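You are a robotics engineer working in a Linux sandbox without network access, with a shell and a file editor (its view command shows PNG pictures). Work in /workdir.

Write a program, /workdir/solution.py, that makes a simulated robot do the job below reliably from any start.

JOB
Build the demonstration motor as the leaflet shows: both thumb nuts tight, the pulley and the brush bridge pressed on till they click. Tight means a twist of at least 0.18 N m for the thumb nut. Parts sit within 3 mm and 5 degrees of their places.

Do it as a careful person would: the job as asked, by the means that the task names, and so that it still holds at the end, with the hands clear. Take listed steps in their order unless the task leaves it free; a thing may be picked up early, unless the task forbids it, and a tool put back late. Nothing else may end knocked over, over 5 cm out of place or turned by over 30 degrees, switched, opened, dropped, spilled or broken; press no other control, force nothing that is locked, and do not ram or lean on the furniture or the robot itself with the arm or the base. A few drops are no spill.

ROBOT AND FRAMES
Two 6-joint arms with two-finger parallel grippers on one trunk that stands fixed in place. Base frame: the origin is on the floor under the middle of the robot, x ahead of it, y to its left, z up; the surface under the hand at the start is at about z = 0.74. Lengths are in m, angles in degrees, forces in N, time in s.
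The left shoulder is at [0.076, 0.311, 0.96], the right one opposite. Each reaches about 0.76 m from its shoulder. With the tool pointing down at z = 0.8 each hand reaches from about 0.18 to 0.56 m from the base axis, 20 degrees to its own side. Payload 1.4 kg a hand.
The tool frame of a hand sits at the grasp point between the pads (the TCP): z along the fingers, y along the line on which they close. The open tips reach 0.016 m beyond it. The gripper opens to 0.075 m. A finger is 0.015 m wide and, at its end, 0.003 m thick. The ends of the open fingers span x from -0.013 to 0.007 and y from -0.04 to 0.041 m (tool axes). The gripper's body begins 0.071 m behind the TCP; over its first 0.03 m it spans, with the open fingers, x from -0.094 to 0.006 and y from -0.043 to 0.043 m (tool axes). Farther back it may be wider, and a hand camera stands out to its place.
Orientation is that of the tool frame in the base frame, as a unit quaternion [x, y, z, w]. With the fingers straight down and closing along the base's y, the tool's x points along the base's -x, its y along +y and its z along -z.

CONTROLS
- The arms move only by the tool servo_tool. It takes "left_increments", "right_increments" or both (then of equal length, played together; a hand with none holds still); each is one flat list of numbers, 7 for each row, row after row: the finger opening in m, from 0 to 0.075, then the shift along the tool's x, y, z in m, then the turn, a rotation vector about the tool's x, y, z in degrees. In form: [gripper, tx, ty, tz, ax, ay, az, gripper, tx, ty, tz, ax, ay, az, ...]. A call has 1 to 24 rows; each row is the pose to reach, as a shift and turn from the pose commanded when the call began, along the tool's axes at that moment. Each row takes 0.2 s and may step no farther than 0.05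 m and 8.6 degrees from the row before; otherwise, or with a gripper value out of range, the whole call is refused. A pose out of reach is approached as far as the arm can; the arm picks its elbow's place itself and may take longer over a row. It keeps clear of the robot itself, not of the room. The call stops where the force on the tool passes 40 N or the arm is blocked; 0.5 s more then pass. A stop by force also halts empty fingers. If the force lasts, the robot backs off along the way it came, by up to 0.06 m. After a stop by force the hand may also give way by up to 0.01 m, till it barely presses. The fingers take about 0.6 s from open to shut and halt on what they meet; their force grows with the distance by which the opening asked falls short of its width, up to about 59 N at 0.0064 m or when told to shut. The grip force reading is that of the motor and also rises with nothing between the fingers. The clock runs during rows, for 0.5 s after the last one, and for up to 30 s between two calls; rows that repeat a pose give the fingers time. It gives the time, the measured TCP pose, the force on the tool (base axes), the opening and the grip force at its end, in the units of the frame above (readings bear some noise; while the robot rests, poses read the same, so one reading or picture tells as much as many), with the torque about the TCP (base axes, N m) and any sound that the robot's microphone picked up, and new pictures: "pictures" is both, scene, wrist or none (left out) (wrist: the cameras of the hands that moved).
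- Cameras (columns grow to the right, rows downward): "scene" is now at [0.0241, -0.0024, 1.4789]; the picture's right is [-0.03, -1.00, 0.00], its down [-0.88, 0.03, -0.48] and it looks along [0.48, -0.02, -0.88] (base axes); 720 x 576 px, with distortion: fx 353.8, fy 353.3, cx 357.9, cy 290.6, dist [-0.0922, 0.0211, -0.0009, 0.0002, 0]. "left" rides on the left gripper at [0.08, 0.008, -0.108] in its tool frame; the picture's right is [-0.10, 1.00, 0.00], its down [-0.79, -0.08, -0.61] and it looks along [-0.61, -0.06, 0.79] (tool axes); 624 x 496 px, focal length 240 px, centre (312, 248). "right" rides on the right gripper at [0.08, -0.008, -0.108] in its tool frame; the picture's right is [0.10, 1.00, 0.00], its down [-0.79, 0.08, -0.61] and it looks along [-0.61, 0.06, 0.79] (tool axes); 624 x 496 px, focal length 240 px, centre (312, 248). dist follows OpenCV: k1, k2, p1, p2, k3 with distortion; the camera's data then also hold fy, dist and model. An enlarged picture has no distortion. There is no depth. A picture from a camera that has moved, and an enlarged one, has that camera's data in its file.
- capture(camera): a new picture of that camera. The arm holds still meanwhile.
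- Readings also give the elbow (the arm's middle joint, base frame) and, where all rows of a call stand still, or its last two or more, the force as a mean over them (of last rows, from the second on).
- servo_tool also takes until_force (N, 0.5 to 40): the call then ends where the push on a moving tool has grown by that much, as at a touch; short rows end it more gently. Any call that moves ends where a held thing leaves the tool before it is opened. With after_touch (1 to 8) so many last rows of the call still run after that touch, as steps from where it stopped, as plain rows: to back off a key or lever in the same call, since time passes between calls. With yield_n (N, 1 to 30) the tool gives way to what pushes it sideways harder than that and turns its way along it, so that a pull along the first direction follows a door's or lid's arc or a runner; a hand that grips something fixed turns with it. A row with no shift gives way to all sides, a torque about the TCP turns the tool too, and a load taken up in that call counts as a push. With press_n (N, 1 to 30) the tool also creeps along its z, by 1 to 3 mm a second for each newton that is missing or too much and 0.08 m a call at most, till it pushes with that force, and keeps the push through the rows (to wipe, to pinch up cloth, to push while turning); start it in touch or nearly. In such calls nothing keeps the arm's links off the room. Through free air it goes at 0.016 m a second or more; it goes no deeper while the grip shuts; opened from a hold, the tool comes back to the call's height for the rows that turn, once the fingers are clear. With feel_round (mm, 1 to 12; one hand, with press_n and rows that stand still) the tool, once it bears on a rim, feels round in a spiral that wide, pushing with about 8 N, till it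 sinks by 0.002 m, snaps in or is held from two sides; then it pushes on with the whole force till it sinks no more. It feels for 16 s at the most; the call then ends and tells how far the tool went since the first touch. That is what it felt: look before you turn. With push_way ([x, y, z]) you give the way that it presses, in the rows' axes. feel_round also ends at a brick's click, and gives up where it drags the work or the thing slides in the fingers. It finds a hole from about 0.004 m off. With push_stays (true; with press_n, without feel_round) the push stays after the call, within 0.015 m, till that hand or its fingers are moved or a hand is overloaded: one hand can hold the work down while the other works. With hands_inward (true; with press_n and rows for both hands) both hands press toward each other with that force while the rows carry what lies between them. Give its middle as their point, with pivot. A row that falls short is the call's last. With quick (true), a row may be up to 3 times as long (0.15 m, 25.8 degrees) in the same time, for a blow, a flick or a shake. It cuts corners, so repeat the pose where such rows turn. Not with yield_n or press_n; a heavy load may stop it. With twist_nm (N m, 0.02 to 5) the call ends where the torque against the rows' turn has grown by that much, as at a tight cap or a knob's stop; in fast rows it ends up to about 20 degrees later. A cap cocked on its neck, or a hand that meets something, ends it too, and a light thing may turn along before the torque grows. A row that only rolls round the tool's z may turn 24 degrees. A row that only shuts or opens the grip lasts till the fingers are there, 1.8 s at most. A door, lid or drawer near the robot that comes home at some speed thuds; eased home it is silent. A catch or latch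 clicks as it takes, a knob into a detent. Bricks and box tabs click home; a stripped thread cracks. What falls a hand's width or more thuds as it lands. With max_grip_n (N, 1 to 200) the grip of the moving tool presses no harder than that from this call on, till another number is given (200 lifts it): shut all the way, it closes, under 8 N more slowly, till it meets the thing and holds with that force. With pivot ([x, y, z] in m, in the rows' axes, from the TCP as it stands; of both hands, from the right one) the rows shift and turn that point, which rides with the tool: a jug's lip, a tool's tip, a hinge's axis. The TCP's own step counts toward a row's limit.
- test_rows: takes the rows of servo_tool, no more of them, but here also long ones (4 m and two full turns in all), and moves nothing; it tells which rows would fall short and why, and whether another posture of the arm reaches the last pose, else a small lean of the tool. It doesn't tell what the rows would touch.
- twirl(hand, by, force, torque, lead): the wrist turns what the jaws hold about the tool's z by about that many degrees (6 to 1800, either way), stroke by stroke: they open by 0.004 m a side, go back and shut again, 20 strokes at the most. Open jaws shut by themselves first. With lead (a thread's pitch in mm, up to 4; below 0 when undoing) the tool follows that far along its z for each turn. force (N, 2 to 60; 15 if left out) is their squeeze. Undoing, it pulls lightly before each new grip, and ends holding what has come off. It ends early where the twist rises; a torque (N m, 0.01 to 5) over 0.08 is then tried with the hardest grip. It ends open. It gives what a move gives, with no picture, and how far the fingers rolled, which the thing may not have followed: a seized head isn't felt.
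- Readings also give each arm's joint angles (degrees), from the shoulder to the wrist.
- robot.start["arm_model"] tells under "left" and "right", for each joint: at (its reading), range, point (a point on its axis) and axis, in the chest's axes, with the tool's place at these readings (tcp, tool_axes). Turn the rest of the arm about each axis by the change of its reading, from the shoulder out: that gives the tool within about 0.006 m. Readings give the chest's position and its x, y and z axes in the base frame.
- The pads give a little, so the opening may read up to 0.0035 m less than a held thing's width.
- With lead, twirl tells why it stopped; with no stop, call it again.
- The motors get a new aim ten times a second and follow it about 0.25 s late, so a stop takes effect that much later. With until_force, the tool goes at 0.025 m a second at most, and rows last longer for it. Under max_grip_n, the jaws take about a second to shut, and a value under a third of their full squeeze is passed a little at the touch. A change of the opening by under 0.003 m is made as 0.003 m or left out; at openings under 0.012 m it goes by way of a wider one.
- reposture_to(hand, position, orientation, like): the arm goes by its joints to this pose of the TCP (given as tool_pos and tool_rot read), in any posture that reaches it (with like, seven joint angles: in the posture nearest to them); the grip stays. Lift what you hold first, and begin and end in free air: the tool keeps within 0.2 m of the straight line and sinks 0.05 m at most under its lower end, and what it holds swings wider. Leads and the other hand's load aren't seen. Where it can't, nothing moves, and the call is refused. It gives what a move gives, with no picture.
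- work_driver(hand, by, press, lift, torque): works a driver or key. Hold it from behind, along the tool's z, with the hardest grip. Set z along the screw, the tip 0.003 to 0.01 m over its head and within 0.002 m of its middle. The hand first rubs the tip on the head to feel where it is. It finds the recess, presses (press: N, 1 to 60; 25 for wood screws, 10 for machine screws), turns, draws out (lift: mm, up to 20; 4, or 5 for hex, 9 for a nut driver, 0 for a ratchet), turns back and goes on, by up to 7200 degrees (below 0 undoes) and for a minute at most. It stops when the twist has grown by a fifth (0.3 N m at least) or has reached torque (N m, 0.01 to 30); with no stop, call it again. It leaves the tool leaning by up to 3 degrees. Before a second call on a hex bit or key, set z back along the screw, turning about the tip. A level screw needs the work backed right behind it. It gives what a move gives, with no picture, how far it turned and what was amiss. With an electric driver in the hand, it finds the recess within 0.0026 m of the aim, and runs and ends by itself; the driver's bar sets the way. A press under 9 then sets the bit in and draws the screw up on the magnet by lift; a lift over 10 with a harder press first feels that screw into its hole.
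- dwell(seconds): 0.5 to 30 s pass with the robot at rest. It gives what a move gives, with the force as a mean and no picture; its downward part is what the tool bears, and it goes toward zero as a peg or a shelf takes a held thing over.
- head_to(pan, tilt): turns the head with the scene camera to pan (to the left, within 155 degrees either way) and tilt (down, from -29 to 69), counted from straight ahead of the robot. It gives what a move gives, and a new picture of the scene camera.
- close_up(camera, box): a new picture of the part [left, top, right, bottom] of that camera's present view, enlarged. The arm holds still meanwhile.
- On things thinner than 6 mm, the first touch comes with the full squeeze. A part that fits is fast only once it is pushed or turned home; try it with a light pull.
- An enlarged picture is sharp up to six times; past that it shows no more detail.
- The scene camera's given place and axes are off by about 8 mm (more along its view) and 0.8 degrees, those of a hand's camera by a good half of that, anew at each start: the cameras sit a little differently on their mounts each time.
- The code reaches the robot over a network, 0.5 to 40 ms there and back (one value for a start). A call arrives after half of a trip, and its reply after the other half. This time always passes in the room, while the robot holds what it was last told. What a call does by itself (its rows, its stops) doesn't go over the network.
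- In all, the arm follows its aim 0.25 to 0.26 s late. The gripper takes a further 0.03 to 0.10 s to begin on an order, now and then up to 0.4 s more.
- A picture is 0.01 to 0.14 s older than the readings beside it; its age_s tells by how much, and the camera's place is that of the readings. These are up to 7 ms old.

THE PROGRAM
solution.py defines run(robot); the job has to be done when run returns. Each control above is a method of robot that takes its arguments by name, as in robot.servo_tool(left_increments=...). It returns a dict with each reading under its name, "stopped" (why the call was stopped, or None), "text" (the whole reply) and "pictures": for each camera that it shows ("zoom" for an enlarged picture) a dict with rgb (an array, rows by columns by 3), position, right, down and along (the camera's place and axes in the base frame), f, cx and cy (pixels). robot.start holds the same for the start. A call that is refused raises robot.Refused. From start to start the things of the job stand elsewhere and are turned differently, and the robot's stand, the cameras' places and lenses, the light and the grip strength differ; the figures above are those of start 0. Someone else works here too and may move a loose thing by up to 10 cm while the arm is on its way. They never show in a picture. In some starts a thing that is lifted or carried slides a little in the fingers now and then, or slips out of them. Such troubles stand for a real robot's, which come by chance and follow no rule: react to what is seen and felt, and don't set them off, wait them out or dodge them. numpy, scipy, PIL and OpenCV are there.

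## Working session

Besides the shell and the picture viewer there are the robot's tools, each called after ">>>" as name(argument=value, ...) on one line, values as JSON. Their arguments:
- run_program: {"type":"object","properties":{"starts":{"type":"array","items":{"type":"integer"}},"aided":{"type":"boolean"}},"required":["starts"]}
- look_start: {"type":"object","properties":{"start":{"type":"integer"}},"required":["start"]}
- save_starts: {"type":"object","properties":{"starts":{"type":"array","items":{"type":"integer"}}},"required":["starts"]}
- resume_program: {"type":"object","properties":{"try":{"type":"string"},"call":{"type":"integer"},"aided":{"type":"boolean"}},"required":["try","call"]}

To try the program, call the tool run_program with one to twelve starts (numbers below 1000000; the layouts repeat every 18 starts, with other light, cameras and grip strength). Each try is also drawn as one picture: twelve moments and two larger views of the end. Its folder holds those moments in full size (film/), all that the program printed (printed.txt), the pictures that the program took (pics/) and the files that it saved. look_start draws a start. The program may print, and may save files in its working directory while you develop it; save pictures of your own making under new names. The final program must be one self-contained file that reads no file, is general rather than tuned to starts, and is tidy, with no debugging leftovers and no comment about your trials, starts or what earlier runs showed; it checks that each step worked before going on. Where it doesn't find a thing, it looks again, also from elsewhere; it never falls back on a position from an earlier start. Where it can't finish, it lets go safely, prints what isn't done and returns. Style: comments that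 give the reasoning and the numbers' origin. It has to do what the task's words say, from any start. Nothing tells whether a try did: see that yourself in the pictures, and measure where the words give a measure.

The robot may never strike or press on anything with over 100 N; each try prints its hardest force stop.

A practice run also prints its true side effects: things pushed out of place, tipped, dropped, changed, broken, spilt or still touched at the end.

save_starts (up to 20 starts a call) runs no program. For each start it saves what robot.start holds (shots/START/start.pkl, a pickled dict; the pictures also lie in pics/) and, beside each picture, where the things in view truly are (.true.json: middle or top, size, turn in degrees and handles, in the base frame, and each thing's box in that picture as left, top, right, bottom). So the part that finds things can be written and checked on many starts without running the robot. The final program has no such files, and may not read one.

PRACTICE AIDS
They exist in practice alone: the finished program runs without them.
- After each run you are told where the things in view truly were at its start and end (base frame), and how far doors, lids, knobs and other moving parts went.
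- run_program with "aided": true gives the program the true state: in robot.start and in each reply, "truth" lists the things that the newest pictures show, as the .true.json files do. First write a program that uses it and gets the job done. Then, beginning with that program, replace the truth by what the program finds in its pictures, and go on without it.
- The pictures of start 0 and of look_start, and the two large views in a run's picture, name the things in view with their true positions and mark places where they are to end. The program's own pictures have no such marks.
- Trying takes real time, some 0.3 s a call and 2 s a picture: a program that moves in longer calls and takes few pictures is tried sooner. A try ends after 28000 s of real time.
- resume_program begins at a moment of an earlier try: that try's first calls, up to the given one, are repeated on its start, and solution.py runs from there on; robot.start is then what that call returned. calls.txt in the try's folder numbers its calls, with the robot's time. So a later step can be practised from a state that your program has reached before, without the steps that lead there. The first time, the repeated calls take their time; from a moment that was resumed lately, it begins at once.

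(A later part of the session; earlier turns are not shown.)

>>> run_program(starts=[18,19,20,21,22,23,24,25,26,27,28,29])

```text
start 18: the program ran to its end; ended at 1823 s after 1393 calls; force stops 0; side effects: none; picture: runs/025_start18/film.png
truly, at the start (base frame, m): motor base middle [0.413, -0.038, 0.785], turned 26.0 degrees; bearing post middle [0.325, 0.225, 0.773], turned 40.0 degrees; bearing bar middle [0.572, 0.262, 0.752], turned 141.0 degrees; bearing post middle [0.532, 0.169, 0.773], turned 141.0 degrees; bearing bar middle [0.453, 0.199, 0.752], turned -51.0 degrees; armature middle [0.327, -0.321, 0.776], turned 1.0 degrees; red magnet middle [0.403, -0.223, 0.781], turned -59.0 degrees; blue magnet middle [0.392, -0.351, 0.781], turned 8.0 degrees; thumb nut middle [0.457, 0.347, 0.753], turned 64.0 degrees; thumb nut middle [0.381, 0.191, 0.753], turned -25.0 degrees; pulley middle [0.566, -0.208, 0.747], turned 11.0 degrees; brush bridge middle [0.529, -0.424, 0.752], turned -51.0 degrees; bearing board middle [0.443, 0.261, 0.743], turned -93.0 degrees; armature board middle [0.397, -0.32, 0.759], turned -89.0 degrees
truly, at the end (base frame, m): motor base middle [0.348, 0.041, 0.785], turned -4.0 degrees; bearing post middle [0.278, 0.046, 0.785], turned -3.0 degrees; bearing bar middle [0.418, 0.036, 0.818], turned 179.0 degrees; bearing post middle [0.418, 0.036, 0.785], turned 177.0 degrees; bearing bar middle [0.278, 0.045, 0.818], turned -3.0 degrees; armature middle [0.355, 0.041, 0.808], turned -94.0 degrees; red magnet middle [0.358, 0.005, 0.793], turned -3.0 degrees; blue magnet middle [0.362, 0.076, 0.793], turned 176.0 degrees; thumb nut middle [0.279, 0.061, 0.831], turned 121.0 degrees; thumb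 nut middle [0.419, 0.053, 0.831], turned -15.0 degrees; pulley middle [0.44, 0.035, 0.808], turned -94.0 degrees; brush bridge middle [0.307, 0.044, 0.798], turned -3.0 degrees; armature board middle [0.397, -0.32, 0.759], turned -89.0 degrees; bearing board middle [0.443, 0.261, 0.743], turned -93.0 degrees
Trying again: the armature doesn't sit in its place
Trying again: the fingers missed the nut
Trying again: the pulley is not where it was
Trying again: the brush bridge won't go in
Trying again: the brush bridge won't go in
Trying again: the brush bridge won't go in
Trying again: the brush bridge doesn't sit in its place

start 19: the program ran to its end; ended at 467 s after 347 calls; force stops 0; side effects: none; picture: runs/025_start19/film.png
truly, at the start (base frame, m): motor base middle [0.511, -0.082, 0.785], turned 171.0 degrees; bearing post middle [0.34, 0.186, 0.767], turned -136.0 degrees; bearing bar middle [0.541, 0.046, 0.752], turned 80.0 degrees; bearing post middle [0.468, 0.277, 0.749], turned 105.0 degrees; bearing bar middle [0.572, 0.163, 0.752], turned 87.0 degrees; armature middle [0.41, -0.41, 0.776], turned 0.0 degrees; red magnet middle [0.358, -0.297, 0.781], turned 101.0 degrees; blue magnet middle [0.602, -0.42, 0.781], turned 148.0 degrees; thumb nut middle [0.6, 0.035, 0.75], turned 35.0 degrees; thumb nut middle [0.401, 0.132, 0.753], turned 76.0 degrees; pulley middle [0.342, -0.413, 0.752], turned -28.0 degrees; brush bridge middle [0.609, -0.538, 0.752], turned -82.0 degrees; bearing board middle [0.515, 0.142, 0.743], turned -88.0 degrees; armature board middle [0.48, -0.41, 0.759], turned -90.0 degrees
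truly, at the end (base frame, m): motor base middle [0.511, -0.082, 0.785], turned 171.0 degrees; bearing post middle [0.58, -0.093, 0.785], turned 171.0 degrees; bearing bar middle [0.58, -0.093, 0.818], turned -9.0 degrees; bearing post middle [0.442, -0.071, 0.785], turned -9.0 degrees; bearing bar middle [0.442, -0.07, 0.819], turned 171.0 degrees; armature middle [0.503, -0.081, 0.808], turned -99.0 degrees; red magnet middle [0.358, -0.297, 0.781], turned 101.0 degrees; blue magnet middle [0.602, -0.42, 0.781], turned 148.0 degrees; thumb nut middle [0.6, 0.035, 0.75], turned 35.0 degrees; thumb nut middle [0.401, 0.132, 0.753], turned 76.0 degrees; pulley middle [0.342, -0.413, 0.752], turned -28.0 degrees; brush bridge middle [0.609, -0.538, 0.752], turned -82.0 degrees; armature board middle [0.48, -0.41, 0.759], turned -90.0 degrees
Trying again: no grip brings the nut to its place
Trying again: no grip brings the nut to its place
Trying again: no grip brings the nut to its place
Trying again: no grip brings the nut to its place
Trying again: no grip brings the nut to its place
Trying again: no grip brings the nut to its place
Trying again: no grip brings the nut to its place
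gave up no grip brings the nut to its place

start 20: the program ran to its end; ended at 911 s after 662 calls; force stops 0; side effects: dm nut is still touched; picture: runs/025_start20/film.png
truly, at the start (base frame, m): motor base middle [0.473, -0.017, 0.785], turned -17.0 degrees; bearing post middle [0.56, 0.284, 0.773], turned 58.0 degrees; bearing bar middle [0.458, 0.203, 0.752], turned -114.0 degrees; bearing post middle [0.366, 0.276, 0.773], turned -13.0 degrees; bearing bar middle [0.418, 0.316, 0.75], turned -171.0 degrees; armature middle [0.427, -0.334, 0.776], turned 1.0 degrees; red magnet middle [0.318, -0.256, 0.75], turned 81.0 degrees; blue magnet middle [0.592, -0.292, 0.781], turned -150.0 degrees; thumb nut middle [0.58, 0.208, 0.753], turned 152.0 degrees; thumb nut middle [0.363, 0.216, 0.753], turned -155.0 degrees; pulley middle [0.494, -0.245, 0.753], turned -178.0 degrees; brush bridge middle [0.618, -0.352, 0.754], turned 27.0 degrees; armature board middle [0.497, -0.333, 0.759], turned -89.0 degrees; bearing board middle [0.461, 0.203, 0.743], turned -92.0 degrees
truly, at the end (base frame, m): motor base middle [0.391, 0.011, 0.785], turned 1.0 degrees; bearing post middle [0.461, 0.012, 0.785], turned 1.0 degrees; bearing bar middle [0.322, 0.009, 0.818], turned -179.0 degrees; bearing post middle [0.321, 0.009, 0.785], turned 1.0 degrees; bearing bar middle [0.461, 0.013, 0.818], turned -179.0 degrees; armature middle [0.399, 0.011, 0.808], turned 79.0 degrees; red magnet middle [0.318, -0.256, 0.75], turned 81.0 degrees; blue magnet middle [0.592, -0.292, 0.781], turned -150.0 degrees; thumb nut middle [0.536, 0.245, 0.845], turned 139.0 degrees; thumb nut middle [0.321, 0.026, 0.831], turned -148.0 degrees; pulley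 middle [0.494, -0.244, 0.753], turned -178.0 degrees; brush bridge middle [0.618, -0.352, 0.754], turned 18.0 degrees; bearing board middle [0.461, 0.203, 0.743], turned -92.0 degrees; motor leaflet middle [0.786, -0.036, 0.873], turned -87.0 degrees; armature board middle [0.497, -0.333, 0.759], turned -89.0 degrees
Trying again: the left arm was stopped: stopped in row 12 (left hand): the held thing left the tool; the commanded pose is now the measured one
Trying again: the left arm was stopped: stopped in row 23 (left hand): the held thing left the tool; the commanded pose is now the measured one
Trying again: the post is not where it was
Trying again: the post is not where it was
Trying again: the left arm was stopped: stopped in row 16 (left hand): the held thing left the tool; the commanded pose is now the measured one
Trying again: the fingers missed the nut
Trying again: the nut lies badly in the fingers
Trying again: there is no place to set the nut down
Trying again: the way leaves the left arm's reach
Trying again: the way leaves the left arm's reach
Trying again: the way leaves the left arm's reach
Trying again: the way leaves the left arm's reach
gave up the way leaves the left arm's reach

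start 21: the program ran to its end; ended at 824 s after 616 calls; force stops 0; side effects: dm nut is still touched; picture: runs/025_start21/film.png
truly, at the start (base frame, m): motor base middle [0.386, -0.101, 0.785], turned -21.0 degrees; bearing post middle [0.49, 0.14, 0.773], turned 29.0 degrees; bearing bar middle [0.293, 0.257, 0.751], turned 126.0 degrees; bearing post middle [0.57, 0.103, 0.771], turned 50.0 degrees; bearing bar middle [0.391, 0.163, 0.752], turned 77.0 degrees; armature middle [0.351, -0.362, 0.776], turned -22.0 degrees; red magnet middle [0.509, -0.316, 0.781], turned 18.0 degrees; blue magnet middle [0.383, -0.447, 0.781], turned -150.0 degrees; thumb nut middle [0.289, 0.167, 0.753], turned -133.0 degrees; thumb nut middle [0.527, 0.23, 0.753], turned -128.0 degrees; pulley middle [0.451, -0.515, 0.753], turned -76.0 degrees; brush bridge middle [0.507, -0.383, 0.754], turned 51.0 degrees; armature board middle [0.416, -0.388, 0.759], turned -112.0 degrees; bearing board middle [0.416, 0.169, 0.743], turned -83.0 degrees
truly, at the end (base frame, m): motor base middle [0.343, -0.028, 0.785], turned -2.0 degrees; bearing post middle [0.273, -0.025, 0.785], turned -2.0 degrees; bearing bar middle [0.413, -0.032, 0.818], turned 179.0 degrees; bearing post middle [0.414, -0.031, 0.785], turned -2.0 degrees; bearing bar middle [0.274, -0.026, 0.818], turned 178.0 degrees; armature middle [0.35, -0.029, 0.808], turned 75.0 degrees; red magnet middle [0.509, -0.316, 0.781], turned 18.0 degrees; blue magnet middle [0.383, -0.447, 0.781], turned -150.0 degrees; thumb nut middle [0.395, 0.125, 0.801], turned -127.0 degrees; thumb nut middle [0.274, -0.01, 0.831], turned -177.0 degrees; pulley middle [0.451, -0.515, 0.753], turned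 -76.0 degrees; brush bridge middle [0.507, -0.383, 0.754], turned -2.0 degrees; bearing board middle [0.416, 0.169, 0.743], turned -83.0 degrees; armature board middle [0.416, -0.388, 0.759], turned -112.0 degrees; motor leaflet middle [0.766, -0.137, 0.873], turned -86.0 degrees
Trying again: the nut lies badly in the fingers
Trying again: the left arm was stopped: stopped in row 12 (left hand): the held thing left the tool; the commanded pose is now the measured one
Trying again: the nut lies badly in the fingers
Trying again: the nut lies badly in the fingers
Trying again: the nut lies badly in the fingers
Trying again: the nut lies badly in the fingers
Trying again: the nut lies badly in the fingers
gave up the nut lies badly in the fingers

start 22: the program ran to its end; ended at 557 s after 440 calls; force stops 0; side effects: dm nut is still touched; picture: runs/025_start22/film.png
truly, at the start (base frame, m): motor base middle [0.443, -0.008, 0.785], turned 167.0 degrees; bearing post middle [0.463, 0.153, 0.773], turned -97.0 degrees; bearing bar middle [0.554, 0.348, 0.751], turned -151.0 degrees; bearing post middle [0.38, 0.148, 0.773], turned -41.0 degrees; bearing bar middle [0.456, 0.311, 0.752], turned -71.0 degrees; armature middle [0.321, -0.326, 0.776], turned 11.0 degrees; red magnet middle [0.456, -0.204, 0.781], turned 145.0 degrees; blue magnet middle [0.58, -0.347, 0.75], turned -100.0 degrees; thumb nut middle [0.286, 0.157, 0.747], turned -146.0 degrees; thumb nut middle [0.291, 0.254, 0.75], turned 149.0 degrees; pulley middle [0.428, -0.418, 0.753], turned -65.0 degrees; brush bridge middle [0.402, -0.311, 0.754], turned 91.0 degrees; bearing board middle [0.43, 0.245, 0.743], turned -90.0 degrees; armature board middle [0.39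, -0.313, 0.759], turned -79.0 degrees
truly, at the end (base frame, m): motor base middle [0.366, 0.036, 0.785], turned 166.0 degrees; bearing post middle [0.433, 0.019, 0.785], turned -14.0 degrees; bearing bar middle [0.297, 0.053, 0.819], turned 167.0 degrees; bearing post middle [0.297, 0.053, 0.785], turned -14.0 degrees; bearing bar middle [0.434, 0.018, 0.818], turned -14.0 degrees; armature middle [0.357, 0.038, 0.808], turned -103.0 degrees; red magnet middle [0.456, -0.204, 0.781], turned 145.0 degrees; blue magnet middle [0.58, -0.347, 0.75], turned -100.0 degrees; thumb nut middle [0.423, 0.216, 0.849], turned 65.0 degrees; thumb nut middle [0.291, 0.254, 0.75], turned 149.0 degrees; pulley middle [0.428, -0.418, 0.753], turned -65.0 degrees; brush bridge middle [0.402, -0.311, 0.754], turned 40.0 degrees; bearing board middle [0.43, 0.245, 0.743], turned -90.0 degrees; armature board middle [0.39, -0.313, 0.759], turned -79.0 degrees; motor leaflet middle [0.75, -0.046, 0.873], turned -104.0 degrees
Trying again: the bar is not where it was
Trying again: the nut lies badly in the fingers
Trying again: the nut lies badly in the fingers
Trying again: the nut lies badly in the fingers
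Trying again: the nut lies badly in the fingers
Trying again: the nut lies badly in the fingers
Trying again: the nut lies badly in the fingers
Trying again: there is no place to set the nut down
gave up there is no place to set the nut down

start 23: the program ran to its end; ended at 486 s after 374 calls; force stops 0; side effects: dm cap is still touched; picture: runs/025_start23/film.png
truly, at the start (base frame, m): motor base middle [0.399, 0.042, 0.785], turned -10.0 degrees; bearing post middle [0.308, 0.311, 0.773], turned 116.0 degrees; bearing bar middle [0.376, 0.406, 0.752], turned -170.0 degrees; bearing post middle [0.481, 0.316, 0.773], turned -88.0 degrees; bearing bar middle [0.254, 0.388, 0.751], turned 108.0 degrees; armature middle [0.298, -0.214, 0.776], turned 8.0 degrees; red magnet middle [0.379, -0.362, 0.75], turned 27.0 degrees; blue magnet middle [0.447, -0.187, 0.781], turned -3.0 degrees; thumb nut middle [0.507, 0.44, 0.751], turned 33.0 degrees; thumb nut middle [0.274, 0.257, 0.753], turned 89.0 degrees; pulley middle [0.244, -0.287, 0.753], turned -157.0 degrees; brush bridge middle [0.492, -0.254, 0.754], turned -21.0 degrees; bearing board middle [0.395, 0.322, 0.743], turned -84.0 degrees; armature board middle [0.367, -0.205, 0.759], turned -83.0 degrees; motor leaflet middle [0.708, 0.089, 0.873], turned -79.0 degrees
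truly, at the end (base frame, m): motor base middle [0.347, 0.011, 0.785], turned 0.0 degrees; bearing post middle [0.417, 0.011, 0.785], turned 180.0 degrees; bearing bar middle [0.279, 0.004, 1.002], turned -179.0 degrees; bearing post middle [0.277, 0.011, 0.785], turned -180.0 degrees; bearing bar middle [0.254, 0.388, 0.751], turned 108.0 degrees; armature middle [0.351, 0.011, 0.814], turned 180.0 degrees; red magnet middle [0.379, -0.362, 0.75], turned 27.0 degrees; blue magnet middle [0.447, -0.187, 0.781], turned -3.0 degrees; thumb nut middle [0.507, 0.44, 0.751], turned 33.0 degrees; thumb nut middle [0.274, 0.257, 0.753], turned 89.0 degrees; pulley middle [0.244, -0.287, 0.753], turned -157.0 degrees; brush bridge middle [0.492, -0.254, 0.754], turned -8.0 degrees; armature board middle [0.367, -0.205, 0.759], turned -83.0 degrees; bearing board middle [0.395, 0.322, 0.743], turned -84.0 degrees
Trying again: the bar at the commutator end won't go in
Trying again: there is no place to set the bar down
Trying again: there is no place to set the bar down
Trying again: there is no place to set the bar down
Trying again: the way leaves the left arm's reach
Trying again: the way leaves the left arm's reach
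Trying again: the way leaves the left arm's reach
gave up the way leaves the left arm's reach

start 24: the program ran to its end; ended at 1904 s after 1381 calls; force stops 0; side effects: none; picture: runs/025_start24/film.png
truly, at the start (base frame, m): motor base middle [0.394, -0.083, 0.785], turned -16.0 degrees; bearing post middle [0.406, 0.183, 0.773], turned -145.0 degrees; bearing bar middle [0.427, 0.089, 0.751], turned 176.0 degrees; bearing post middle [0.529, 0.289, 0.773], turned 174.0 degrees; bearing bar middle [0.347, 0.281, 0.752], turned -101.0 degrees; armature middle [0.379, -0.339, 0.776], turned 2.0 degrees; red magnet middle [0.552, -0.35, 0.781], turned -35.0 degrees; blue magnet middle [0.583, -0.499, 0.75], turned -134.0 degrees; thumb nut middle [0.324, 0.182, 0.753], turned -86.0 degrees; thumb nut middle [0.29, 0.112, 0.751], turned -152.0 degrees; pulley middle [0.465, -0.267, 0.753], turned -13.0 degrees; brush bridge middle [0.312, -0.294, 0.753], turned -179.0 degrees; bearing board middle [0.424, 0.195, 0.743], turned -86.0 degrees; armature board middle [0.449, -0.338, 0.759], turned -89.0 degrees; motor leaflet middle [0.738, 0.027, 0.873], turned -106.0 degrees
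truly, at the end (base frame, m): motor base middle [0.347, 0.01, 0.785], turned 2.0 degrees; bearing post middle [0.277, 0.007, 0.785], turned -178.0 degrees; bearing bar middle [0.417, 0.013, 0.818], turned 2.0 degrees; bearing post middle [0.417, 0.013, 0.785], turned 2.0 degrees; bearing bar middle [0.277, 0.008, 0.818], turned -178.0 degrees; armature middle [0.354, 0.01, 0.808], turned 93.0 degrees; red magnet middle [0.36, -0.025, 0.793], turned 2.0 degrees; blue magnet middle [0.357, 0.047, 0.793], turned 2.0 degrees; thumb nut middle [0.276, 0.023, 0.831], turned 13.0 degrees; thumb nut middle [0.416, 0.029, 0.831], turned -81.0 degrees; pulley middle [0.44, 0.014, 0.808], turned -88.0 degrees; brush bridge middle [0.306, 0.009, 0.798], turned -177.0 degrees; armature board middle [0.449, -0.338, 0.759], turned -89.0 degrees; bearing board middle [0.424, 0.195, 0.743], turned -86.0 degrees
Trying again: the left arm was stopped: stopped in row 13 (left hand): the held thing left the tool; the commanded pose is now the measured one
Trying again: the bar at the commutator end won't go in
Trying again: the right arm was stopped: stopped in row 5 (right hand): the held thing left the tool; the commanded pose is now the measured one

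start 25: the program ran to its end; ended at 1270 s after 998 calls; force stops 0; side effects: dm nut is still touched; picture: runs/025_start25/film.png
truly, at the start (base frame, m): motor base middle [0.412, -0.019, 0.785], turned -150.0 degrees; bearing post middle [0.532, 0.275, 0.773], turned -168.0 degrees; bearing bar middle [0.416, 0.153, 0.752], turned 128.0 degrees; bearing post middle [0.457, 0.25, 0.773], turned 51.0 degrees; bearing bar middle [0.332, 0.114, 0.749], turned -91.0 degrees; armature middle [0.36, -0.31, 0.776], turned 0.0 degrees; red magnet middle [0.606, -0.38, 0.75], turned 62.0 degrees; blue magnet middle [0.443, -0.252, 0.781], turned -98.0 degrees; thumb nut middle [0.482, 0.14, 0.751], turned 67.0 degrees; pulley middle [0.53, -0.249, 0.753], turned 66.0 degrees; brush bridge middle [0.286, -0.242, 0.753], turned 180.0 degrees; bearing board middle [0.44, 0.243, 0.743], turned -84.0 degrees; armature board middle [0.43, -0.31, 0.759], turned -90.0 degrees; motor leaflet middle [0.717, -0.056, 0.873], turned -95.0 degrees
truly, at the end (base frame, m): motor base middle [0.381, -0.007, 0.785], turned -131.0 degrees; bearing post middle [0.335, -0.06, 0.785], turned -131.0 degrees; bearing bar middle [0.428, 0.046, 0.818], turned 49.0 degrees; bearing post middle [0.428, 0.045, 0.785], turned -131.0 degrees; bearing bar middle [0.335, -0.06, 0.819], turned 50.0 degrees; armature middle [0.376, -0.014, 0.808], turned -40.0 degrees; red magnet middle [0.606, -0.38, 0.75], turned 62.0 degrees; blue magnet middle [0.443, -0.252, 0.781], turned -98.0 degrees; thumb nut middle [0.367, -0.475, 0.894], turned 61.0 degrees; thumb nut middle [0.568, 0.352, 0.748], turned 109.0 degrees; pulley middle [0.53, -0.249, 0.753], turned 66.0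 degrees; brush bridge middle [0.286, -0.242, 0.753], turned 180.0 degrees; armature board middle [0.43, -0.31, 0.759], turned -90.0 degrees; bearing board middle [0.44, 0.243, 0.743], turned -84.0 degrees
Trying again: the bar is not where it was
Trying again: the bar at the pulley end won't go in
Trying again: the bar at the pulley end won't go in
Trying again: the nut lies badly in the fingers
Trying again: the nut lies badly in the fingers
Trying again: the nut lies badly in the fingers
Trying again: out of the left arm's reach
Trying again: the nut lies badly in the fingers
Trying again: there is no place to set the nut down
Trying again: there is no place to set the nut down
gave up there is no place to set the nut down

start 26: the program ran to its end; ended at 1483 s after 1072 calls; force stops 0; side effects: none; picture: runs/025_start26/film.png
truly, at the start (base frame, m): motor base middle [0.484, -0.011, 0.785], turned 79.0 degrees; bearing post middle [0.541, 0.287, 0.773], turned 30.0 degrees; bearing bar middle [0.389, 0.254, 0.752], turned 175.0 degrees; bearing post middle [0.301, 0.159, 0.773], turned 176.0 degrees; bearing bar middle [0.551, 0.345, 0.752], turned -78.0 degrees; armature middle [0.356, -0.307, 0.776], turned 3.0 degrees; red magnet middle [0.532, -0.277, 0.781], turned -44.0 degrees; blue magnet middle [0.441, -0.15, 0.761], turned -10.0 degrees; thumb nut middle [0.401, 0.183, 0.753], turned -15.0 degrees; thumb nut middle [0.508, 0.227, 0.753], turned 20.0 degrees; pulley middle [0.287, -0.246, 0.752], turned -132.0 degrees; brush bridge middle [0.415, -0.341, 0.754], turned 16.0 degrees; bearing board middle [0.427, 0.25, 0.743], turned -88.0 degrees; armature board middle [0.426, -0.303, 0.759], turned -87.0 degrees
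truly, at the end (base frame, m): motor base middle [0.316, 0.005, 0.785], turned 89.0 degrees; bearing post middle [0.315, -0.065, 0.785], turned 88.0 degrees; bearing bar middle [0.318, 0.075, 0.818], turned 89.0 degrees; bearing post middle [0.317, 0.075, 0.785], turned -91.0 degrees; bearing bar middle [0.315, -0.066, 0.818], turned -91.0 degrees; armature middle [0.316, 0.012, 0.808], turned -180.0 degrees; red magnet middle [0.352, 0.016, 0.793], turned -91.0 degrees; blue magnet middle [0.28, 0.017, 0.793], turned -91.0 degrees; thumb nut middle [0.299, -0.065, 0.831], turned -40.0 degrees; thumb nut middle [0.301, 0.075, 0.831], turned 93.0 degrees; pulley middle [0.317, 0.098, 0.808], turned -1.0 degrees; brush bridge middle [0.315, -0.036, 0.798], turned -91.0 degrees; armature board middle [0.426, -0.303, 0.759], turned -87.0 degrees; bearing board middle [0.427, 0.25, 0.743], turned -88.0 degrees
Trying again: the left arm was stopped: stopped in row 8 (left hand): the held thing left the tool; the commanded pose is now the measured one
Trying again: the pulley is not where it was
Trying again: the brush bridge doesn't sit in its place

start 27: the program ran to its end; ended at 1573 s after 1122 calls; force stops 0; side effects: dm blue is still touched; picture: runs/025_start27/film.png
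truly, at the start (base frame, m): motor base middle [0.425, -0.047, 0.785], turned -79.0 degrees; bearing post middle [0.376, 0.334, 0.773], turned 82.0 degrees; bearing bar middle [0.44, 0.154, 0.752], turned -80.0 degrees; bearing post middle [0.509, 0.15, 0.773], turned -171.0 degrees; bearing bar middle [0.548, 0.324, 0.752], turned 143.0 degrees; armature middle [0.351, -0.332, 0.776], turned -4.0 degrees; red magnet middle [0.3, -0.249, 0.781], turned -111.0 degrees; blue magnet middle [0.527, -0.437, 0.781], turned -43.0 degrees; thumb nut middle [0.438, 0.339, 0.753], turned -77.0 degrees; thumb nut middle [0.486, 0.31, 0.753], turned -73.0 degrees; pulley middle [0.459, -0.403, 0.753], turned 27.0 degrees; brush bridge middle [0.439, -0.266, 0.754], turned 167.0 degrees; bearing board middle [0.43, 0.245, 0.743], turned -90.0 degrees; armature board middle [0.421, -0.337, 0.759], turned -94.0 degrees; motor leaflet middle [0.687, -0.028, 0.873], turned -92.0 degrees
truly, at the end (base frame, m): motor base middle [0.415, -0.4, 0.789], turned 164.0 degrees; bearing post middle [0.483, -0.419, 0.79], turned -15.0 degrees; bearing bar middle [0.482, -0.418, 0.822], turned 166.0 degrees; bearing post middle [0.347, -0.381, 0.788], turned -16.0 degrees; bearing bar middle [0.348, -0.38, 0.821], turned -15.0 degrees; armature middle [0.407, -0.398, 0.812], turned 74.0 degrees; red magnet middle [0.413, -0.362, 0.796], turned 164.0 degrees; blue magnet middle [0.394, -0.43, 0.798], turned 165.0 degrees; thumb nut middle [0.343, -0.395, 0.835], turned -114.0 degrees; thumb nut middle [0.478, -0.433, 0.836], turned -126.0 degrees; pulley middle [0.324, -0.375, 0.811], turned 75.0 degrees; brush bridge middle [0.444, -0.412, 0.81], turned 153.0 degrees; armature board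 middle [0.42, -0.507, 0.759], turned -70.0 degrees; bearing board middle [0.43, 0.245, 0.743], turned -90.0 degrees
Trying again: the armature doesn't sit in its place
Trying again: no free way for the right arm
Trying again: no free way for the right arm
Trying again: the brush bridge doesn't sit in its place
Trying again: the bridge is not where it was
Trying again: the base is not where it was
Trying again: the bridge is not where it was
Trying again: the bridge is in the way and can't be gripped
Trying again: the bridge is not where it was
Trying again: the fingers met something beside the bridge
gave up the fingers met something beside the bridge

start 28: the program ran to its end; ended at 1259 s after 912 calls; force stops 0; side effects: none; picture: runs/025_start28/film.png
truly, at the start (base frame, m): motor base middle [0.462, -0.026, 0.785], turned -92.0 degrees; bearing post middle [0.432, 0.121, 0.759], turned -92.0 degrees; bearing bar middle [0.313, 0.258, 0.752], turned -45.0 degrees; bearing post middle [0.574, 0.325, 0.773], turned 13.0 degrees; bearing bar middle [0.518, 0.337, 0.752], turned -92.0 degrees; armature middle [0.33, -0.296, 0.776], turned 0.0 degrees; red magnet middle [0.384, -0.259, 0.781], turned -109.0 degrees; blue magnet middle [0.58, -0.354, 0.75], turned -77.0 degrees; thumb nut middle [0.292, 0.17, 0.747], turned -75.0 degrees; thumb nut middle [0.408, 0.281, 0.753], turned 41.0 degrees; pulley middle [0.488, -0.395, 0.753], turned -92.0 degrees; brush bridge middle [0.447, -0.302, 0.754], turned 176.0 degrees; bearing board middle [0.444, 0.247, 0.743], turned -92.0 degrees; armature board middle [0.4, -0.297, 0.759], turned -91.0 degrees
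truly, at the end (base frame, m): motor base middle [0.287, 0.009, 0.785], turned -93.0 degrees; bearing post middle [0.283, -0.061, 0.785], turned -93.0 degrees; bearing bar middle [0.283, -0.061, 0.818], turned -93.0 degrees; bearing post middle [0.29, 0.079, 0.785], turned -93.0 degrees; bearing bar middle [0.289, 0.079, 0.818], turned -93.0 degrees; armature middle [0.286, 0.002, 0.808], turned 177.0 degrees; red magnet middle [0.25, -0.002, 0.793], turned -92.0 degrees; blue magnet middle [0.322, -0.004, 0.793], turned -92.0 degrees; thumb nut middle [0.3, -0.062, 0.831], turned -54.0 degrees; thumb nut middle [0.306, 0.078, 0.831], turned 18.0 degrees; pulley middle [0.283, -0.084, 0.808], turned 177.0 degrees; brush bridge middle [0.289, 0.05, 0.798], turned -93.0 degrees; armature board middle [0.4, -0.297, 0.759], turned -91.0 degrees; bearing board middle [0.444, 0.247, 0.743], turned -92.0 degrees
Trying again: the pulley is not where it was

start 29: the program ran to its end; ended at 1240 s after 905 calls; force stops 0; side effects: none; picture: runs/025_start29/film.png
truly, at the start (base frame, m): motor base middle [0.433, 0.061, 0.785], turned 5.0 degrees; bearing post middle [0.462, 0.369, 0.773], turned 103.0 degrees; bearing bar middle [0.538, 0.22, 0.752], turned 69.0 degrees; bearing post middle [0.548, 0.305, 0.773], turned -39.0 degrees; bearing bar middle [0.453, 0.203, 0.752], turned -159.0 degrees; armature middle [0.36, -0.259, 0.776], turned 1.0 degrees; red magnet middle [0.407, -0.414, 0.753], turned 133.0 degrees; blue magnet middle [0.489, -0.295, 0.781], turned 82.0 degrees; thumb nut middle [0.426, 0.303, 0.753], turned 99.0 degrees; thumb nut middle [0.463, 0.407, 0.748], turned 26.0 degrees; pulley middle [0.288, -0.151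, 0.751], turned 123.0 degrees; brush bridge middle [0.563, -0.314, 0.754], turned 0.0 degrees; bearing board middle [0.445, 0.293, 0.743], turned -80.0 degrees; armature board middle [0.43, -0.26, 0.759], turned -90.0 degrees; motor leaflet middle [0.746, 0.102, 0.873], turned -103.0 degrees
truly, at the end (base frame, m): motor base middle [0.346, 0.032, 0.785], turned 5.0 degrees; bearing post middle [0.276, 0.026, 0.785], turned -175.0 degrees; bearing bar middle [0.276, 0.025, 0.818], turned 5.0 degrees; bearing post middle [0.415, 0.038, 0.785], turned 5.0 degrees; bearing bar middle [0.416, 0.038, 0.818], turned -175.0 degrees; armature middle [0.353, 0.032, 0.808], turned 96.0 degrees; red magnet middle [0.361, -0.004, 0.793], turned 5.0 degrees; blue magnet middle [0.355, 0.068, 0.793], turned -175.0 degrees; thumb nut middle [0.275, 0.041, 0.831], turned 132.0 degrees; thumb nut middle [0.414, 0.054, 0.831], turned 27.0 degrees; pulley middle [0.438, 0.04, 0.808], turned -85.0 degrees; brush bridge middle [0.305, 0.028, 0.798], turned -175.0 degrees; armature board middle [0.43, -0.26, 0.759], turned -90.0 degrees; bearing board middle [0.445, 0.293, 0.743], turned -80.0 degrees
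Trying again: the armature doesn't sit in its place
Trying again: the left arm was stopped: stopped in row 6 (left hand): the held thing left the tool; the commanded pose is now the measured one
```

```bash
cd /workdir; for s in 18 24 26 28 29; do grep CHECKPOINT runs/025_start$s/log.txt | tail -1; done; grep -h 'RESTATE' runs/025_start*/log.txt | cut -c1-150 | sed 's/  */ /g' | awk '{k=$1" "$2} {n[k]++} END{for(k in n) print k,n[k]}'; grep -h 'RESTATE' runs/025_start*/log.txt | sed 's/  */ /g' | cut -c1-200 | shuf -n 25 --random-source=solution.py
```

```text
CHECKPOINT 10 call 1387 sim 1817 wall 2902 cpu 82
CHECKPOINT 10 call 1375 sim 1898 wall 2691 cpu 78
CHECKPOINT 10 call 1065 sim 1475 wall 2105 cpu 63
CHECKPOINT 10 call 905 sim 1251 wall 1788 cpu 51
CHECKPOINT 10 call 899 sim 1234 wall 1724 cpu 61
RESTATE right 9
RESTATE left 10
RESTATE left [ 0. 1.1 -2. 0.9 0.1 0. ] [ 0.2 -0.5 0.4 -0.2 0.2 0.3] None
RESTATE left [ 0.1 1.4 -1.5 0.3 -0. 0.2] [ 0.2 -0.9 1.1 -0.7 -0.4 -0.4] None
RESTATE right [-0.1 0.1 0.1 -0.8 -0.1 -0. ] [-0.1 0.2 0.9 0.5 -0.5 -0.1] None
RESTATE right [ 0.2 0.7 -0.5 -0.1 0.1 0.1] [-0.2 -1. 0.9 0.4 -0.4 -0.2] None
RESTATE right [ 0.1 0.3 0.3 -0.9 0.2 0.1] [0.2 0.3 0.3 4.3 0.1 0.3] None
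RESTATE left [ 0. -0.3 1.1 -0.8 -0.1 0.1] [-0.1 -0.7 0. -0.1 -0.3 -0.1] None
RESTATE left [-0. 0.6 -1.2 0.3 -0.1 0. ] [ 0.3 -0.7 0.4 -0.1 0.4 -0.3] None
RESTATE left [-0.1 0.7 0. -0. 0. 0.1] [ 0.1 -0.5 0.5 0.3 -0.4 -0.2] None
RESTATE left [ 0.1 0.4 -1.1 0.3 0.1 -0.2] [-0. -0.7 0.5 0.1 -0.3 0.3] None
RESTATE left [ 0. 1.1 -1. 0.5 0. 0. ] [ 0.2 -0.6 1. -0.4 0.5 0.3] None
RESTATE right [-0. 0.2 -0.7 0.3 -0.1 -0. ] [-0.2 -0.5 0.1 0.1 -0.3 -0.5] None
RESTATE left [ 0. 0.6 -0.7 0.7 0. 0. ] [-0.3 -0.6 0.4 -0.2 -0.4 0.5] None
RESTATE right [ 0. 0.3 -0.7 0.4 -0. -0.2] [-0.2 -0.4 0.1 0. -0.1 -0.4] None
RESTATE right [ 0. -0.4 0.7 -0.6 0. 0.2] [-0.1 -1.5 1.9 -0.6 0.7 -0.2] None
RESTATE left [ 0.1 0.3 -0.8 0.6 0.1 -0. ] [-0.4 -0.5 0.2 -0. 0.4 0.1] None
RESTATE right [ 0.2 -0.1 0.2 -0.8 -0. -0. ] [-0.2 -0.5 -0. 0.1 0.2 0.2] None
RESTATE right [ 0.1 0.2 -0.3 -1. 0.1 -0.6] [-0.3 -0.4 -0.2 0.2 -0.7 0.1] None
RESTATE left [-0. 0.6 -0.9 0. 0. -0. ] [ 0.4 -0.8 0.8 -0. 0. -0.2] None
RESTATE right [-0. -0. 0.1 -0.9 -0.3 0.2] [-0.2 -0.4 -0.2 0.3 0.4 -0.5] None
```

```bash
cd /workdir; grep -h 'GOAL\|TROUBLE' runs/025_start19/log.txt | sed 's/  */ /g' | head -8;  ./lg 025_start20 'PLAN thumb nut at the pulley' 60 | grep -v 'feed\|turn\|tight'
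```

```text
GOAL [501. -85. 758. 0. 0. 171.] [501. -85. 758. 0. 0. 171.] ease -90 -> -90 []
GOAL [500. -83. 758. 0. 0. 171.] [500. -83. 758. 0. 0. 171.] ease -90 -> -90 []
TROUBLE no grip brings the nut to its place
GOAL [501. -85. 758. 0. 0. 171.] [501. -85. 758. 0. 0. 171.] ease -90 -> -90 []
TROUBLE no grip brings the nut to its place
GOAL [501. -85. 758. 0. 0. 171.] [501. -85. 758. 0. 0. 171.] ease -90 -> -90 []
TROUBLE no grip brings the nut to its place
GOAL [501. -85. 758. 0. 0. 171.] [501. -85. 758. 0. 0. 171.] ease -90 -> -90 []
PLAN thumb nut at the pulley end 1.4 [('l', 0, 26, (0.0), (0.3))] cpu 0.1
n080_sight nut 0.96 0.002 [-0.5 0.6 0. ] [0.2 2.2 0.6]
pick left nut lean 0 w 0.0/25.6 [-0.8 0.5 2.8 0. -0.2 0.2] drop 1.4 [-0.26 -0.07 1.62]
TROUBLE the fingers missed the nut
base 0.90 [ 0.2 1.8 -0.2 0. -0.1 0.1]
spot nut 0.96
PLAN thumb nut at the pulley end 1.3 [('l', 0, 26, (0.0), (0.3))] cpu 0.0
n081_sight nut 0.91 0.002 [-0.1 0.4 -0. ] [-1.2 -0.3 0.5]
pick left nut lean 0 w 23.4/25.6 [ 1.3 0.4 2.4 -0.1 0.2 0.1] drop 1.5 [ 0.26 -0.16 1.4 ]
n082_held nut 0.77 53 [ 0.7 0. -0. -0.4 -0.5 3. ]
TROUBLE the nut lies badly in the fingers
TROUBLE there is no place to set the nut down
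TROUBLE the way leaves the left arm's reach
TROUBLE the way leaves the left arm's reach
TROUBLE the way leaves the left arm's reach
TROUBLE the way leaves the left arm's reach
GAVE UP the way leaves the left arm's reach
```

```bash
cd /workdir; for s in 20 21 22 25; do echo == $s; grep  'GOAL' runs/025_start$s/log.txt | sed 's/  */ /g' | head -4;  ./lg 025_start$s 'PLAN thumb nut' 600 | grep -v 'feed\|turn\|tight\|SAYS' | grep 'PLAN\|held\|pick\|TROUBLE\|CHECK\|sight' | head -24; done
```

```text
== 20
GOAL [488. -14. 758. 0. -0. -16.] [400. 15. 758. -0. -0. 4.] ease -90 -> -2 []
GOAL [411. 12. 758. 0. 0. 2.] [400. 15. 758. 0. 0. 2.] ease -90 -> 7 []
GOAL [408. 13. 758. 0. 0. 2.] [400. 15. 758. 0. 0. 2.] ease -3 -> 8 []
GOAL [406. 14. 758. 0. 0. 1.] [400. 15. 758. 0. 0. 1.] ease 0 -> 8 []
PLAN thumb nut at the commutator end 1.0 [('l', 0, 26, (0.0), (0.0))] cpu 0.2
n064_sight nut 0.92 0.002 [-0.3 -0.1 -0. ] [-2. -0.5 1.1]
pick left nut lean 0 w 24.3/25.6 [ 0.1 -0.5 -0.1 -0.1 0.3 -0. ] drop 1.0 [ 0.07 -0.24 0.19]
n065_held nut 0.70 64 [ 0. -0.1 0.3 -0.3 0.2 1.2]
n066_held nut 0.74 58 [-0.1 0. 0.1 0. -0.1 1.9]
n068_held nut 0.77 57 [ 0.4 0. -0.5 0.1 -0. 3. ]
n070_held nut 0.81 55 [ 0. 0.1 -0.1 -0.4 -0.1 3.2]
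n072_held nut 0.86 58 [ 0.2 -0.1 0.2 0.2 -0.6 2.9]
n074_held nut 0.90 58 [-0. -0. 0.1 0. 0.1 1. ]
CHECKPOINT nut_5 call 560 sim 721 wall 963 cpu 52
CHECKPOINT 5 call 630 sim 864 wall 1213 cpu 53
PLAN thumb nut at the pulley end 1.4 [('l', 0, 26, (0.0), (0.3))] cpu 0.1
n080_sight nut 0.96 0.002 [-0.5 0.6 0. ] [0.2 2.2 0.6]
pick left nut lean 0 w 0.0/25.6 [-0.8 0.5 2.8 0. -0.2 0.2] drop 1.4 [-0.26 -0.07 1.62]
TROUBLE the fingers missed the nut
PLAN thumb nut at the pulley end 1.3 [('l', 0, 26, (0.0), (0.3))] cpu 0.0
n081_sight nut 0.91 0.002 [-0.1 0.4 -0. ] [-1.2 -0.3 0.5]
pick left nut lean 0 w 23.4/25.6 [ 1.3 0.4 2.4 -0.1 0.2 0.1] drop 1.5 [ 0.26 -0.16 1.4 ]
n082_held nut 0.77 53 [ 0.7 0. -0. -0.4 -0.5 3. ]
TROUBLE the nut lies badly in the fingers
TROUBLE there is no place to set the nut down
TROUBLE the way leaves the left arm's reach
TROUBLE the way leaves the left arm's reach
TROUBLE the way leaves the left arm's reach
== 21
GOAL [ 374. -105. 758. -0. 0. -21.] [325. -30. 758. 0. 0. -1.] ease -90 -> 11 []
GOAL [332. -34. 758. 0. 0. -2.] [325. -30. 758. 0. 0. -2.] ease 3 -> 11 []
GOAL [330. -33. 758. 0. 0. -2.] [325. -30. 758. 0. 0. -2.] ease 6 -> 11 []
GOAL [330. -33. 758. 0. 0. -2.] [325. -30. 758. 0. 0. -2.] ease 6 -> 11 []
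PLAN thumb nut at the commutator end 1.0 [('l', 0, 26, (0.0), (0.0))] cpu 0.2
n051_sight nut 0.88 0.002 [0.6 0.3 0. ] [-3.9 2.1 -2.2]
pick left nut lean 0 w 23.1/25.6 [ 1.4 0.4 0.7 -0.3 -0.2 0.2] drop 4.3 [-1.43 0.38 0.68]
n052_held nut 0.80 60 [ 2. -0.2 0.4 0.6 -0.4 -3.6]
n053_held nut 0.86 54 [-0.1 -0. 0.1 0.2 0.1 -2.5]
n055_held nut 0.91 54 [ 0. 0. 0. -0.3 0. -0.7]
CHECKPOINT nut_5 call 400 sim 515 wall 672 cpu 34
CHECKPOINT 5 call 471 sim 656 wall 918 cpu 35
PLAN thumb nut at the pulley end 1.4 [('l', 0, 26, (0.0), (0.4))] cpu 0.1
n061_sight nut 0.84 0.002 [-0.1 0.1 0. ] [-0.9 -1.1 -1.3]
pick left nut lean 0 w 23.1/25.6 [-0.1 0.7 1.4 -0.3 0.2 -0.1] drop 3.3 [ 0.02 -0.1 1.09]
n062_held nut 0.79 60 [ 0.9 -0.2 0.3 1. -0.4 -3.4]
TROUBLE the nut lies badly in the fingers
STOPPED left stopped in row 12 (left hand): the held thing left the tool; the commanded pose is now the measured one
TROUBLE the left arm was stopped: stopped in row 12 (left hand): the held thing left the tool; the commanded pose is now the measured one
PLAN thumb nut at the pulley end 1.4 [('l', 0, 26, (0.0), (0.1))] cpu 0.1
n063_sight nut 0.88 0.002 [ 0.3 0.9 -0. ] [-1.9 -0.4 -0.4]
pick left nut lean 0 w 24.1/25.6 [-0.7 -0.4 -0.6 0.1 -0.2 0.1] drop 2.2 [ 1.05 -0.32 2.29]
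n064_held nut 0.87 63 [-1.3 -0.3 -0.1 0.2 -0. -1.6]
TROUBLE the nut lies badly in the fingers
n065_held nut 0.92 64 [-0.1 -0. 0.1 0.1 -0. -0.4]
PLAN thumb nut at the pulley end 1.8 [('l', 0, 26, (-0.0), (0.5))] cpu 0.2
n066_sight nut 0.91 0.002 [ 0.4 -0.2 0. ] [-1. 0.3 -0.8]
pick left nut lean 0 w 23.4/25.6 [-0.1 -0.2 0.4 0.4 0.2 -0.3] drop 2.8 [ 0.94 -0.4 1.55]
== 22
GOAL [443. -3. 758. 0. -0. 167.] [355. 45. 758. 0. -0. 167.] ease -90 -> 7 []
GOAL [366. 41. 758. 0. 0. 166.] [366. 41. 758. 0. 0. 166.] ease 3 -> 3 []
PLAN thumb nut at the commutator end 1.5 [('l', 0, 26, (0.2), (0.2))] cpu 0.3
n045_sight nut 0.96 0.002 [-0.9 -0.8 -0. ] [-2.8 -1.4 1.1]
pick left nut lean 0 w 24.0/25.6 [-1.6 0.2 -2.4 -0.1 -0.1 -0.2] drop 0.9 [-0.23 -0.41 0.48]
n046_held nut 0.90 58 [ 0.4 0.1 -0.8 -0.5 -0. 1.6]
TROUBLE the nut lies badly in the fingers
n047_held nut 0.95 58 [ 0. 0. -0.1 0. -0. 0.5]
PLAN thumb nut at the commutator end 1.4 [('l', 0, 26, (0.0), (0.4))] cpu 0.1
n048_sight nut 0.91 0.002 [ 0.1 -0.2 -0. ] [ 0.2 -2.5 1.3]
pick left nut lean 0 w 24.0/25.6 [ 0.4 -0.4 -0.4 0.2 -0.2 -0.4] drop 0.7 [0.22 0.41 1.17]
n049_held nut 0.93 58 [-0.5 0.1 0.2 0.1 -0. 0.2]
TROUBLE the nut lies badly in the fingers
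n050_held nut 0.93 58 [ 0. 0. -0. -0. 0. -0.]
PLAN thumb nut at the commutator end 2.0 [('l', 0, 26, (-0.0), (0.7))] cpu 0.2
n051_sight nut 0.90 0.002 [0.7 0.5 0. ] [-0.9 -2. 0.6]
pick left nut lean 0 w 23.4/25.6 [-0.4 0.3 0.5 -0.1 -0.1 -0.1] drop 1.6 [0.2 0.27 0.8 ]
n052_held nut 0.85 53 [-0.6 0. -0.1 0.3 -0.1 -2.8]
TROUBLE the nut lies badly in the fingers
n053_held nut 0.93 60 [ 0.1 0. -0.1 -0.1 0.1 -1.5]
PLAN thumb nut at the commutator end 2.3 [('l', 0, 26, (-0.0), (0.9))] cpu 0.1
n054_sight nut 0.91 0.002 [ 0.4 -0.2 0. ] [-0.4 0.3 1.2]
pick left nut lean 0 w 23.7/25.6 [-0.6 -0.9 0.4 0.2 -0.2 0.1] drop 0.9 [0.13 0.25 0.96]
n055_held nut 0.90 58 [ 0.3 0.1 0.1 -0. 0.1 -0.9]
TROUBLE the nut lies badly in the fingers
n056_held nut 0.88 54 [ 0.9 -0.1 -0. 0.2 -0.1 -3.1]
== 25
GOAL [ 423. -22. 758. 0. 0. -150.] [ 385. -15. 758. 0. -0. -130.] ease -57 -> 12 ['bar']
GOAL [ 423. -22. 758. 0. 0. -150.] [ 385. -15. 758. 0. -0. -130.] ease -57 -> 12 []
GOAL [ 392. -11. 758. -0. -0. -131.] [ 392. -11. 758. -0. -0. -131.] ease 12 -> 12 []
PLAN thumb nut at the commutator end 1.9 [('r', 0, 26, (0.5), (0.3))] cpu 0.3
n139_sight nut 0.93 0.002 [ 0.5 -0.3 -0.3] [ 1. -0.9 -0.7]
pick right nut lean 0 w 24.4/25.6 [-1.4 -0.3 -0.7 -0. 0. 0.1] drop 2.8 [-1.99 -1.23 0.37]
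n140_held nut 0.86 57 [-0.5 -0.1 -0.5 -0.6 0. 4.2]
TROUBLE the nut lies badly in the fingers
n141_held nut 0.86 64 [-0.2 -0. 0.3 0.2 0.2 2.3]
PLAN thumb nut at the commutator end 1.7 [('r', 0, 26, (0.0), (0.7))] cpu 0.2
n142_sight nut 0.96 0.002 [-1.1 0.2 -0. ] [-0.2 -0.4 2. ]
pick right nut lean 0 w 24.1/25.6 [ 0.5 0.5 0.8 -0.1 0.3 -0.1] drop 0.1 [-0.17 -0.32 1.58]
n143_held nut 0.91 58 [ 0.3 -0.1 0.1 -0.1 -0. 0.3]
TROUBLE the nut lies badly in the fingers
n144_held nut 0.90 58 [-0. -0. 0. -0.1 -0. 0.1]
PLAN thumb nut at the commutator end 2.5 [('r', 0, 26, (0.0), (1.5))] cpu 0.3
n145_sight nut 0.89 0.002 [-0.8 0.3 -0. ] [-4.3 -2.1 1.9]
pick right nut lean 0 w 23.0/25.6 [-1.3 -0. 0.4 -0.1 -0.3 -0. ] drop 0.3 [0.12 0.16 0.39]
n146_held nut 0.74 53 [ 0.4 -0.1 -0.4 0.7 -0.4 -3.4]
TROUBLE the nut lies badly in the fingers
n147_held nut 0.85 52 [-0.1 -0. 0.1 -0.2 0.2 -2.6]
PLAN thumb nut at the commutator end 2.7 [('l', 0, 26, (1.4), (0.1))] cpu 0.3
TROUBLE out of the left arm's reach
PLAN thumb nut at the commutator end 2.9 [('r', 0, 26, (0.0), (1.9))] cpu 0.3
n148_sight nut 0.97 0.002 [-0.9 0.1 0. ] [-4. -2.4 2.2]
pick right nut lean 0 w 24.6/25.6 [-0.2 -1.4 2. 0.2 0. 0.1] drop -0.1 [0.07 0.23 1.64]
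n149_held nut 0.78 68 [ 0.8 -0.2 -0.3 0.4 -0.1 -3.3]
```

```bash
cd /workdir; cat src/a_kin.py | sed -n 60,161p; ls runs/025_start19/pics | head -5
```

```text
    return float(np.linalg.norm(A[:3, 3] - B[:3, 3])), math.degrees(math.acos(min(1.0, max(-1.0, c))))


def blend(A, B, t):
    return pose(A[:3, 3] + t * (B[:3, 3] - A[:3, 3]), A[:3, :3] @ turn(t * rotvec(A[:3, :3].T @ B[:3, :3])))


def shifted(T, d):
    T = T.copy()
    T[..., :3, 3] += d
    return T


def level(v, to=UP):
    """The smallest rotation that turns the direction v up (or to another direction)."""
    axis = np.cross(v, to)
    angle = math.atan2(np.linalg.norm(axis), np.dot(v, to))
    if np.linalg.norm(axis) < 1e-9:
        axis = np.cross(v, (0.6, 0.8, 0.0))
    return turn(unit(axis) * angle)


def yaw_of(T):
    return math.degrees(math.atan2(T[1, 0], T[0, 0]))


DOWN = rot('y', 180)        # fingers straight down, closing along the base's y


# ---------------------------------------------------------------- kinematics
# Link lengths are those of robot.start["arm_model"] at a square posture. Joint angles are
# kept in the right arm's signs; the left arm reads joints 1, 5 and 6 the other way round.

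SHOULDER_Z, SHOULDER_R, UPPER_ARM, WRIST = 0.96, 0.02, 0.264, 0.074
FOREARM, FOREARM_BEND = math.hypot(0.245, 0.06), math.degrees(math.atan2(0.06, 0.245))
TCP_FROM_WRIST = np.array([0.044, 0.0, 0.1663])
Q_LOW = np.array([-148.0, -88, 2, -88, 2, -118])
Q_HIGH = np.array([148.0, 118, 175, 88, 178, 118])
SIDE = {'left': 1, 'right': -1}


def joints_read(hand, reading):
    q = np.delete(np.array(reading[hand + '_joint angles'], float), 2)
    return q if hand == 'right' else np.array([-q[0], q[1], q[2], q[3], 180 - q[4], -q[5]])


def links(hand, q):
    """Frames at the shoulder, the elbow, the wrist's pitch joint, its middle and the TCP."""
    shoulder = pose((0.06, 0.3 * SIDE[hand], SHOULDER_Z)) @ rot('z', q[0]) @ pose((SHOULDER_R, 0, 0)) @ rot('y', q[1])
    elbow = shoulder @ pose((0, 0, UPPER_ARM)) @ rot('y', q[2] - 90)
    pitch = elbow @ pose((0.245, 0, 0.06)) @ rot('y', q[3] - 90)
    wrist = pitch @ pose((0, 0, -WRIST)) @ rot('x', 90 - q[4])
    return shoulder, elbow, pitch, wrist, wrist @ rot('z', -q[5]) @ DOWN @ pose(TCP_FROM_WRIST)


def fk(hand, q):
    return links(hand, q)[-1]


def ik(hand, T):
    """Elbow-up joint angles for one TCP pose or many; not numbers where the arm is too short."""
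    x, z = np.moveaxis(T[..., :3, 0], -1, 0), np.moveaxis(T[..., :3, 2], -1, 0)
    w = np.moveaxis(T[..., :3, 3] - T[..., :3, :3] @ TCP_FROM_WRIST - (0.06, 0.3 * SIDE[hand], SHOULDER_Z), -1, 0)
    q1 = np.arctan2(w[1], w[0])
    c1, s1 = np.cos(q1), np.sin(q1)
    pitch = np.arctan2(-z[2], z[0] * c1 + z[1] * s1)
    r = np.hypot(w[0], w[1]) - SHOULDER_R - WRIST * np.cos(pitch)
    h = w[2] + WRIST * np.sin(pitch)
    c = (r * r + h * h - UPPER_ARM ** 2 - FOREARM ** 2) / (2 * UPPER_ARM * FOREARM)
    bend = np.arccos(np.where(np.abs(c) <= 1, c, np.nan))
    q2 = np.degrees(np.arctan2(r, h) - np.arctan2(FOREARM * np.sin(bend), UPPER_ARM + FOREARM * c))
    q3 = np.degrees(bend) + FOREARM_BEND
    q4 = wrap(np.degrees(pitch) + 90 - q2 - q3)
    q5 = np.degrees(np.arccos(np.clip(z[1] * c1 - z[0] * s1, -1, 1)))
    x0 = -np.array([np.sin(pitch) * c1, np.sin(pitch) * s1, np.cos(pitch)])     # the tool's x with no roll
    q6 = np.degrees(np.arctan2(-(x0 * np.moveaxis(T[..., :3, 1], -1, 0)).sum(0), (x0 * x).sum(0)))
    return np.stack([np.degrees(q1), q2, q3, q4, q5, q6], -1)


def slack(q):
    """Degrees left to the nearest joint limit; a nearly straight elbow counts as one."""
    return np.nan_to_num(np.minimum(np.minimum(q - Q_LOW, Q_HIGH - q).min(-1), q[..., 2] - FOREARM_BEND - 12), nan=-90.0)


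# The hand's corners (camera, body, fingertips) and the wrist, in the tool's frame, and the radius
# that each stands for; the last radius is that of the forearm's end.
CORNERS = np.array([(x, k * y, z) for k in (-1, 1) for x, y, z in ((114, 30, -112), (98, 30, -91), (80, 30, -145), (-94, 60, -60),
                                                                  (-40, 60, -60), (9, 60, -60), (0, 35, 16))] + [(-44, 0, -166)]) * MM
RADII = np.r_[np.zeros(14), 0.06, 0.06]
STAND = np.array([0.155, 0.435, 0.855])     # the front corner of the robot's platform, as its cameras see it


def berth(hand, T, q, walls):
    """How far (m) the hand and the forearm stay from the platform, the arms' feet and the walls."""
    q1, upper, fore = np.radians([q[..., 0], q[..., 1], q[..., 1] + q[..., 2] - FOREARM_BEND])
    r = SHOULDER_R + UPPER_ARM * np.sin(upper) + FOREARM * np.sin(fore)
    end = np.stack([0.06 + r * np.cos(q1), 0.3 * SIDE[hand] + r * np.sin(q1), SHOULDER_Z + UPPER_ARM * np.cos(upper) + FOREARM * np.cos(fore)], -1)
    P = np.concatenate([CORNERS @ np.swapaxes(T[..., :3, :3], -1, -2) + T[..., None, :3, 3], end[..., None, :]], -2)
    x, y, z = P[..., 0], np.abs(P[..., 1]), P[..., 2]
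    gaps = [np.max([x - STAND[0], y - STAND[1], z - STAND[2]], 0), np.maximum(np.hypot(x - 0.06, y - 0.3) - 0.06, z - 1.02)]
    gaps += [-(P[..., :2] @ wall[:2] + wall[2]) for wall in walls]
    return np.nan_to_num((np.min(gaps, 0) - RADII).min(-1))
000_left.json
000_left.png
000_right.json
000_right.png
000_scene.json
```

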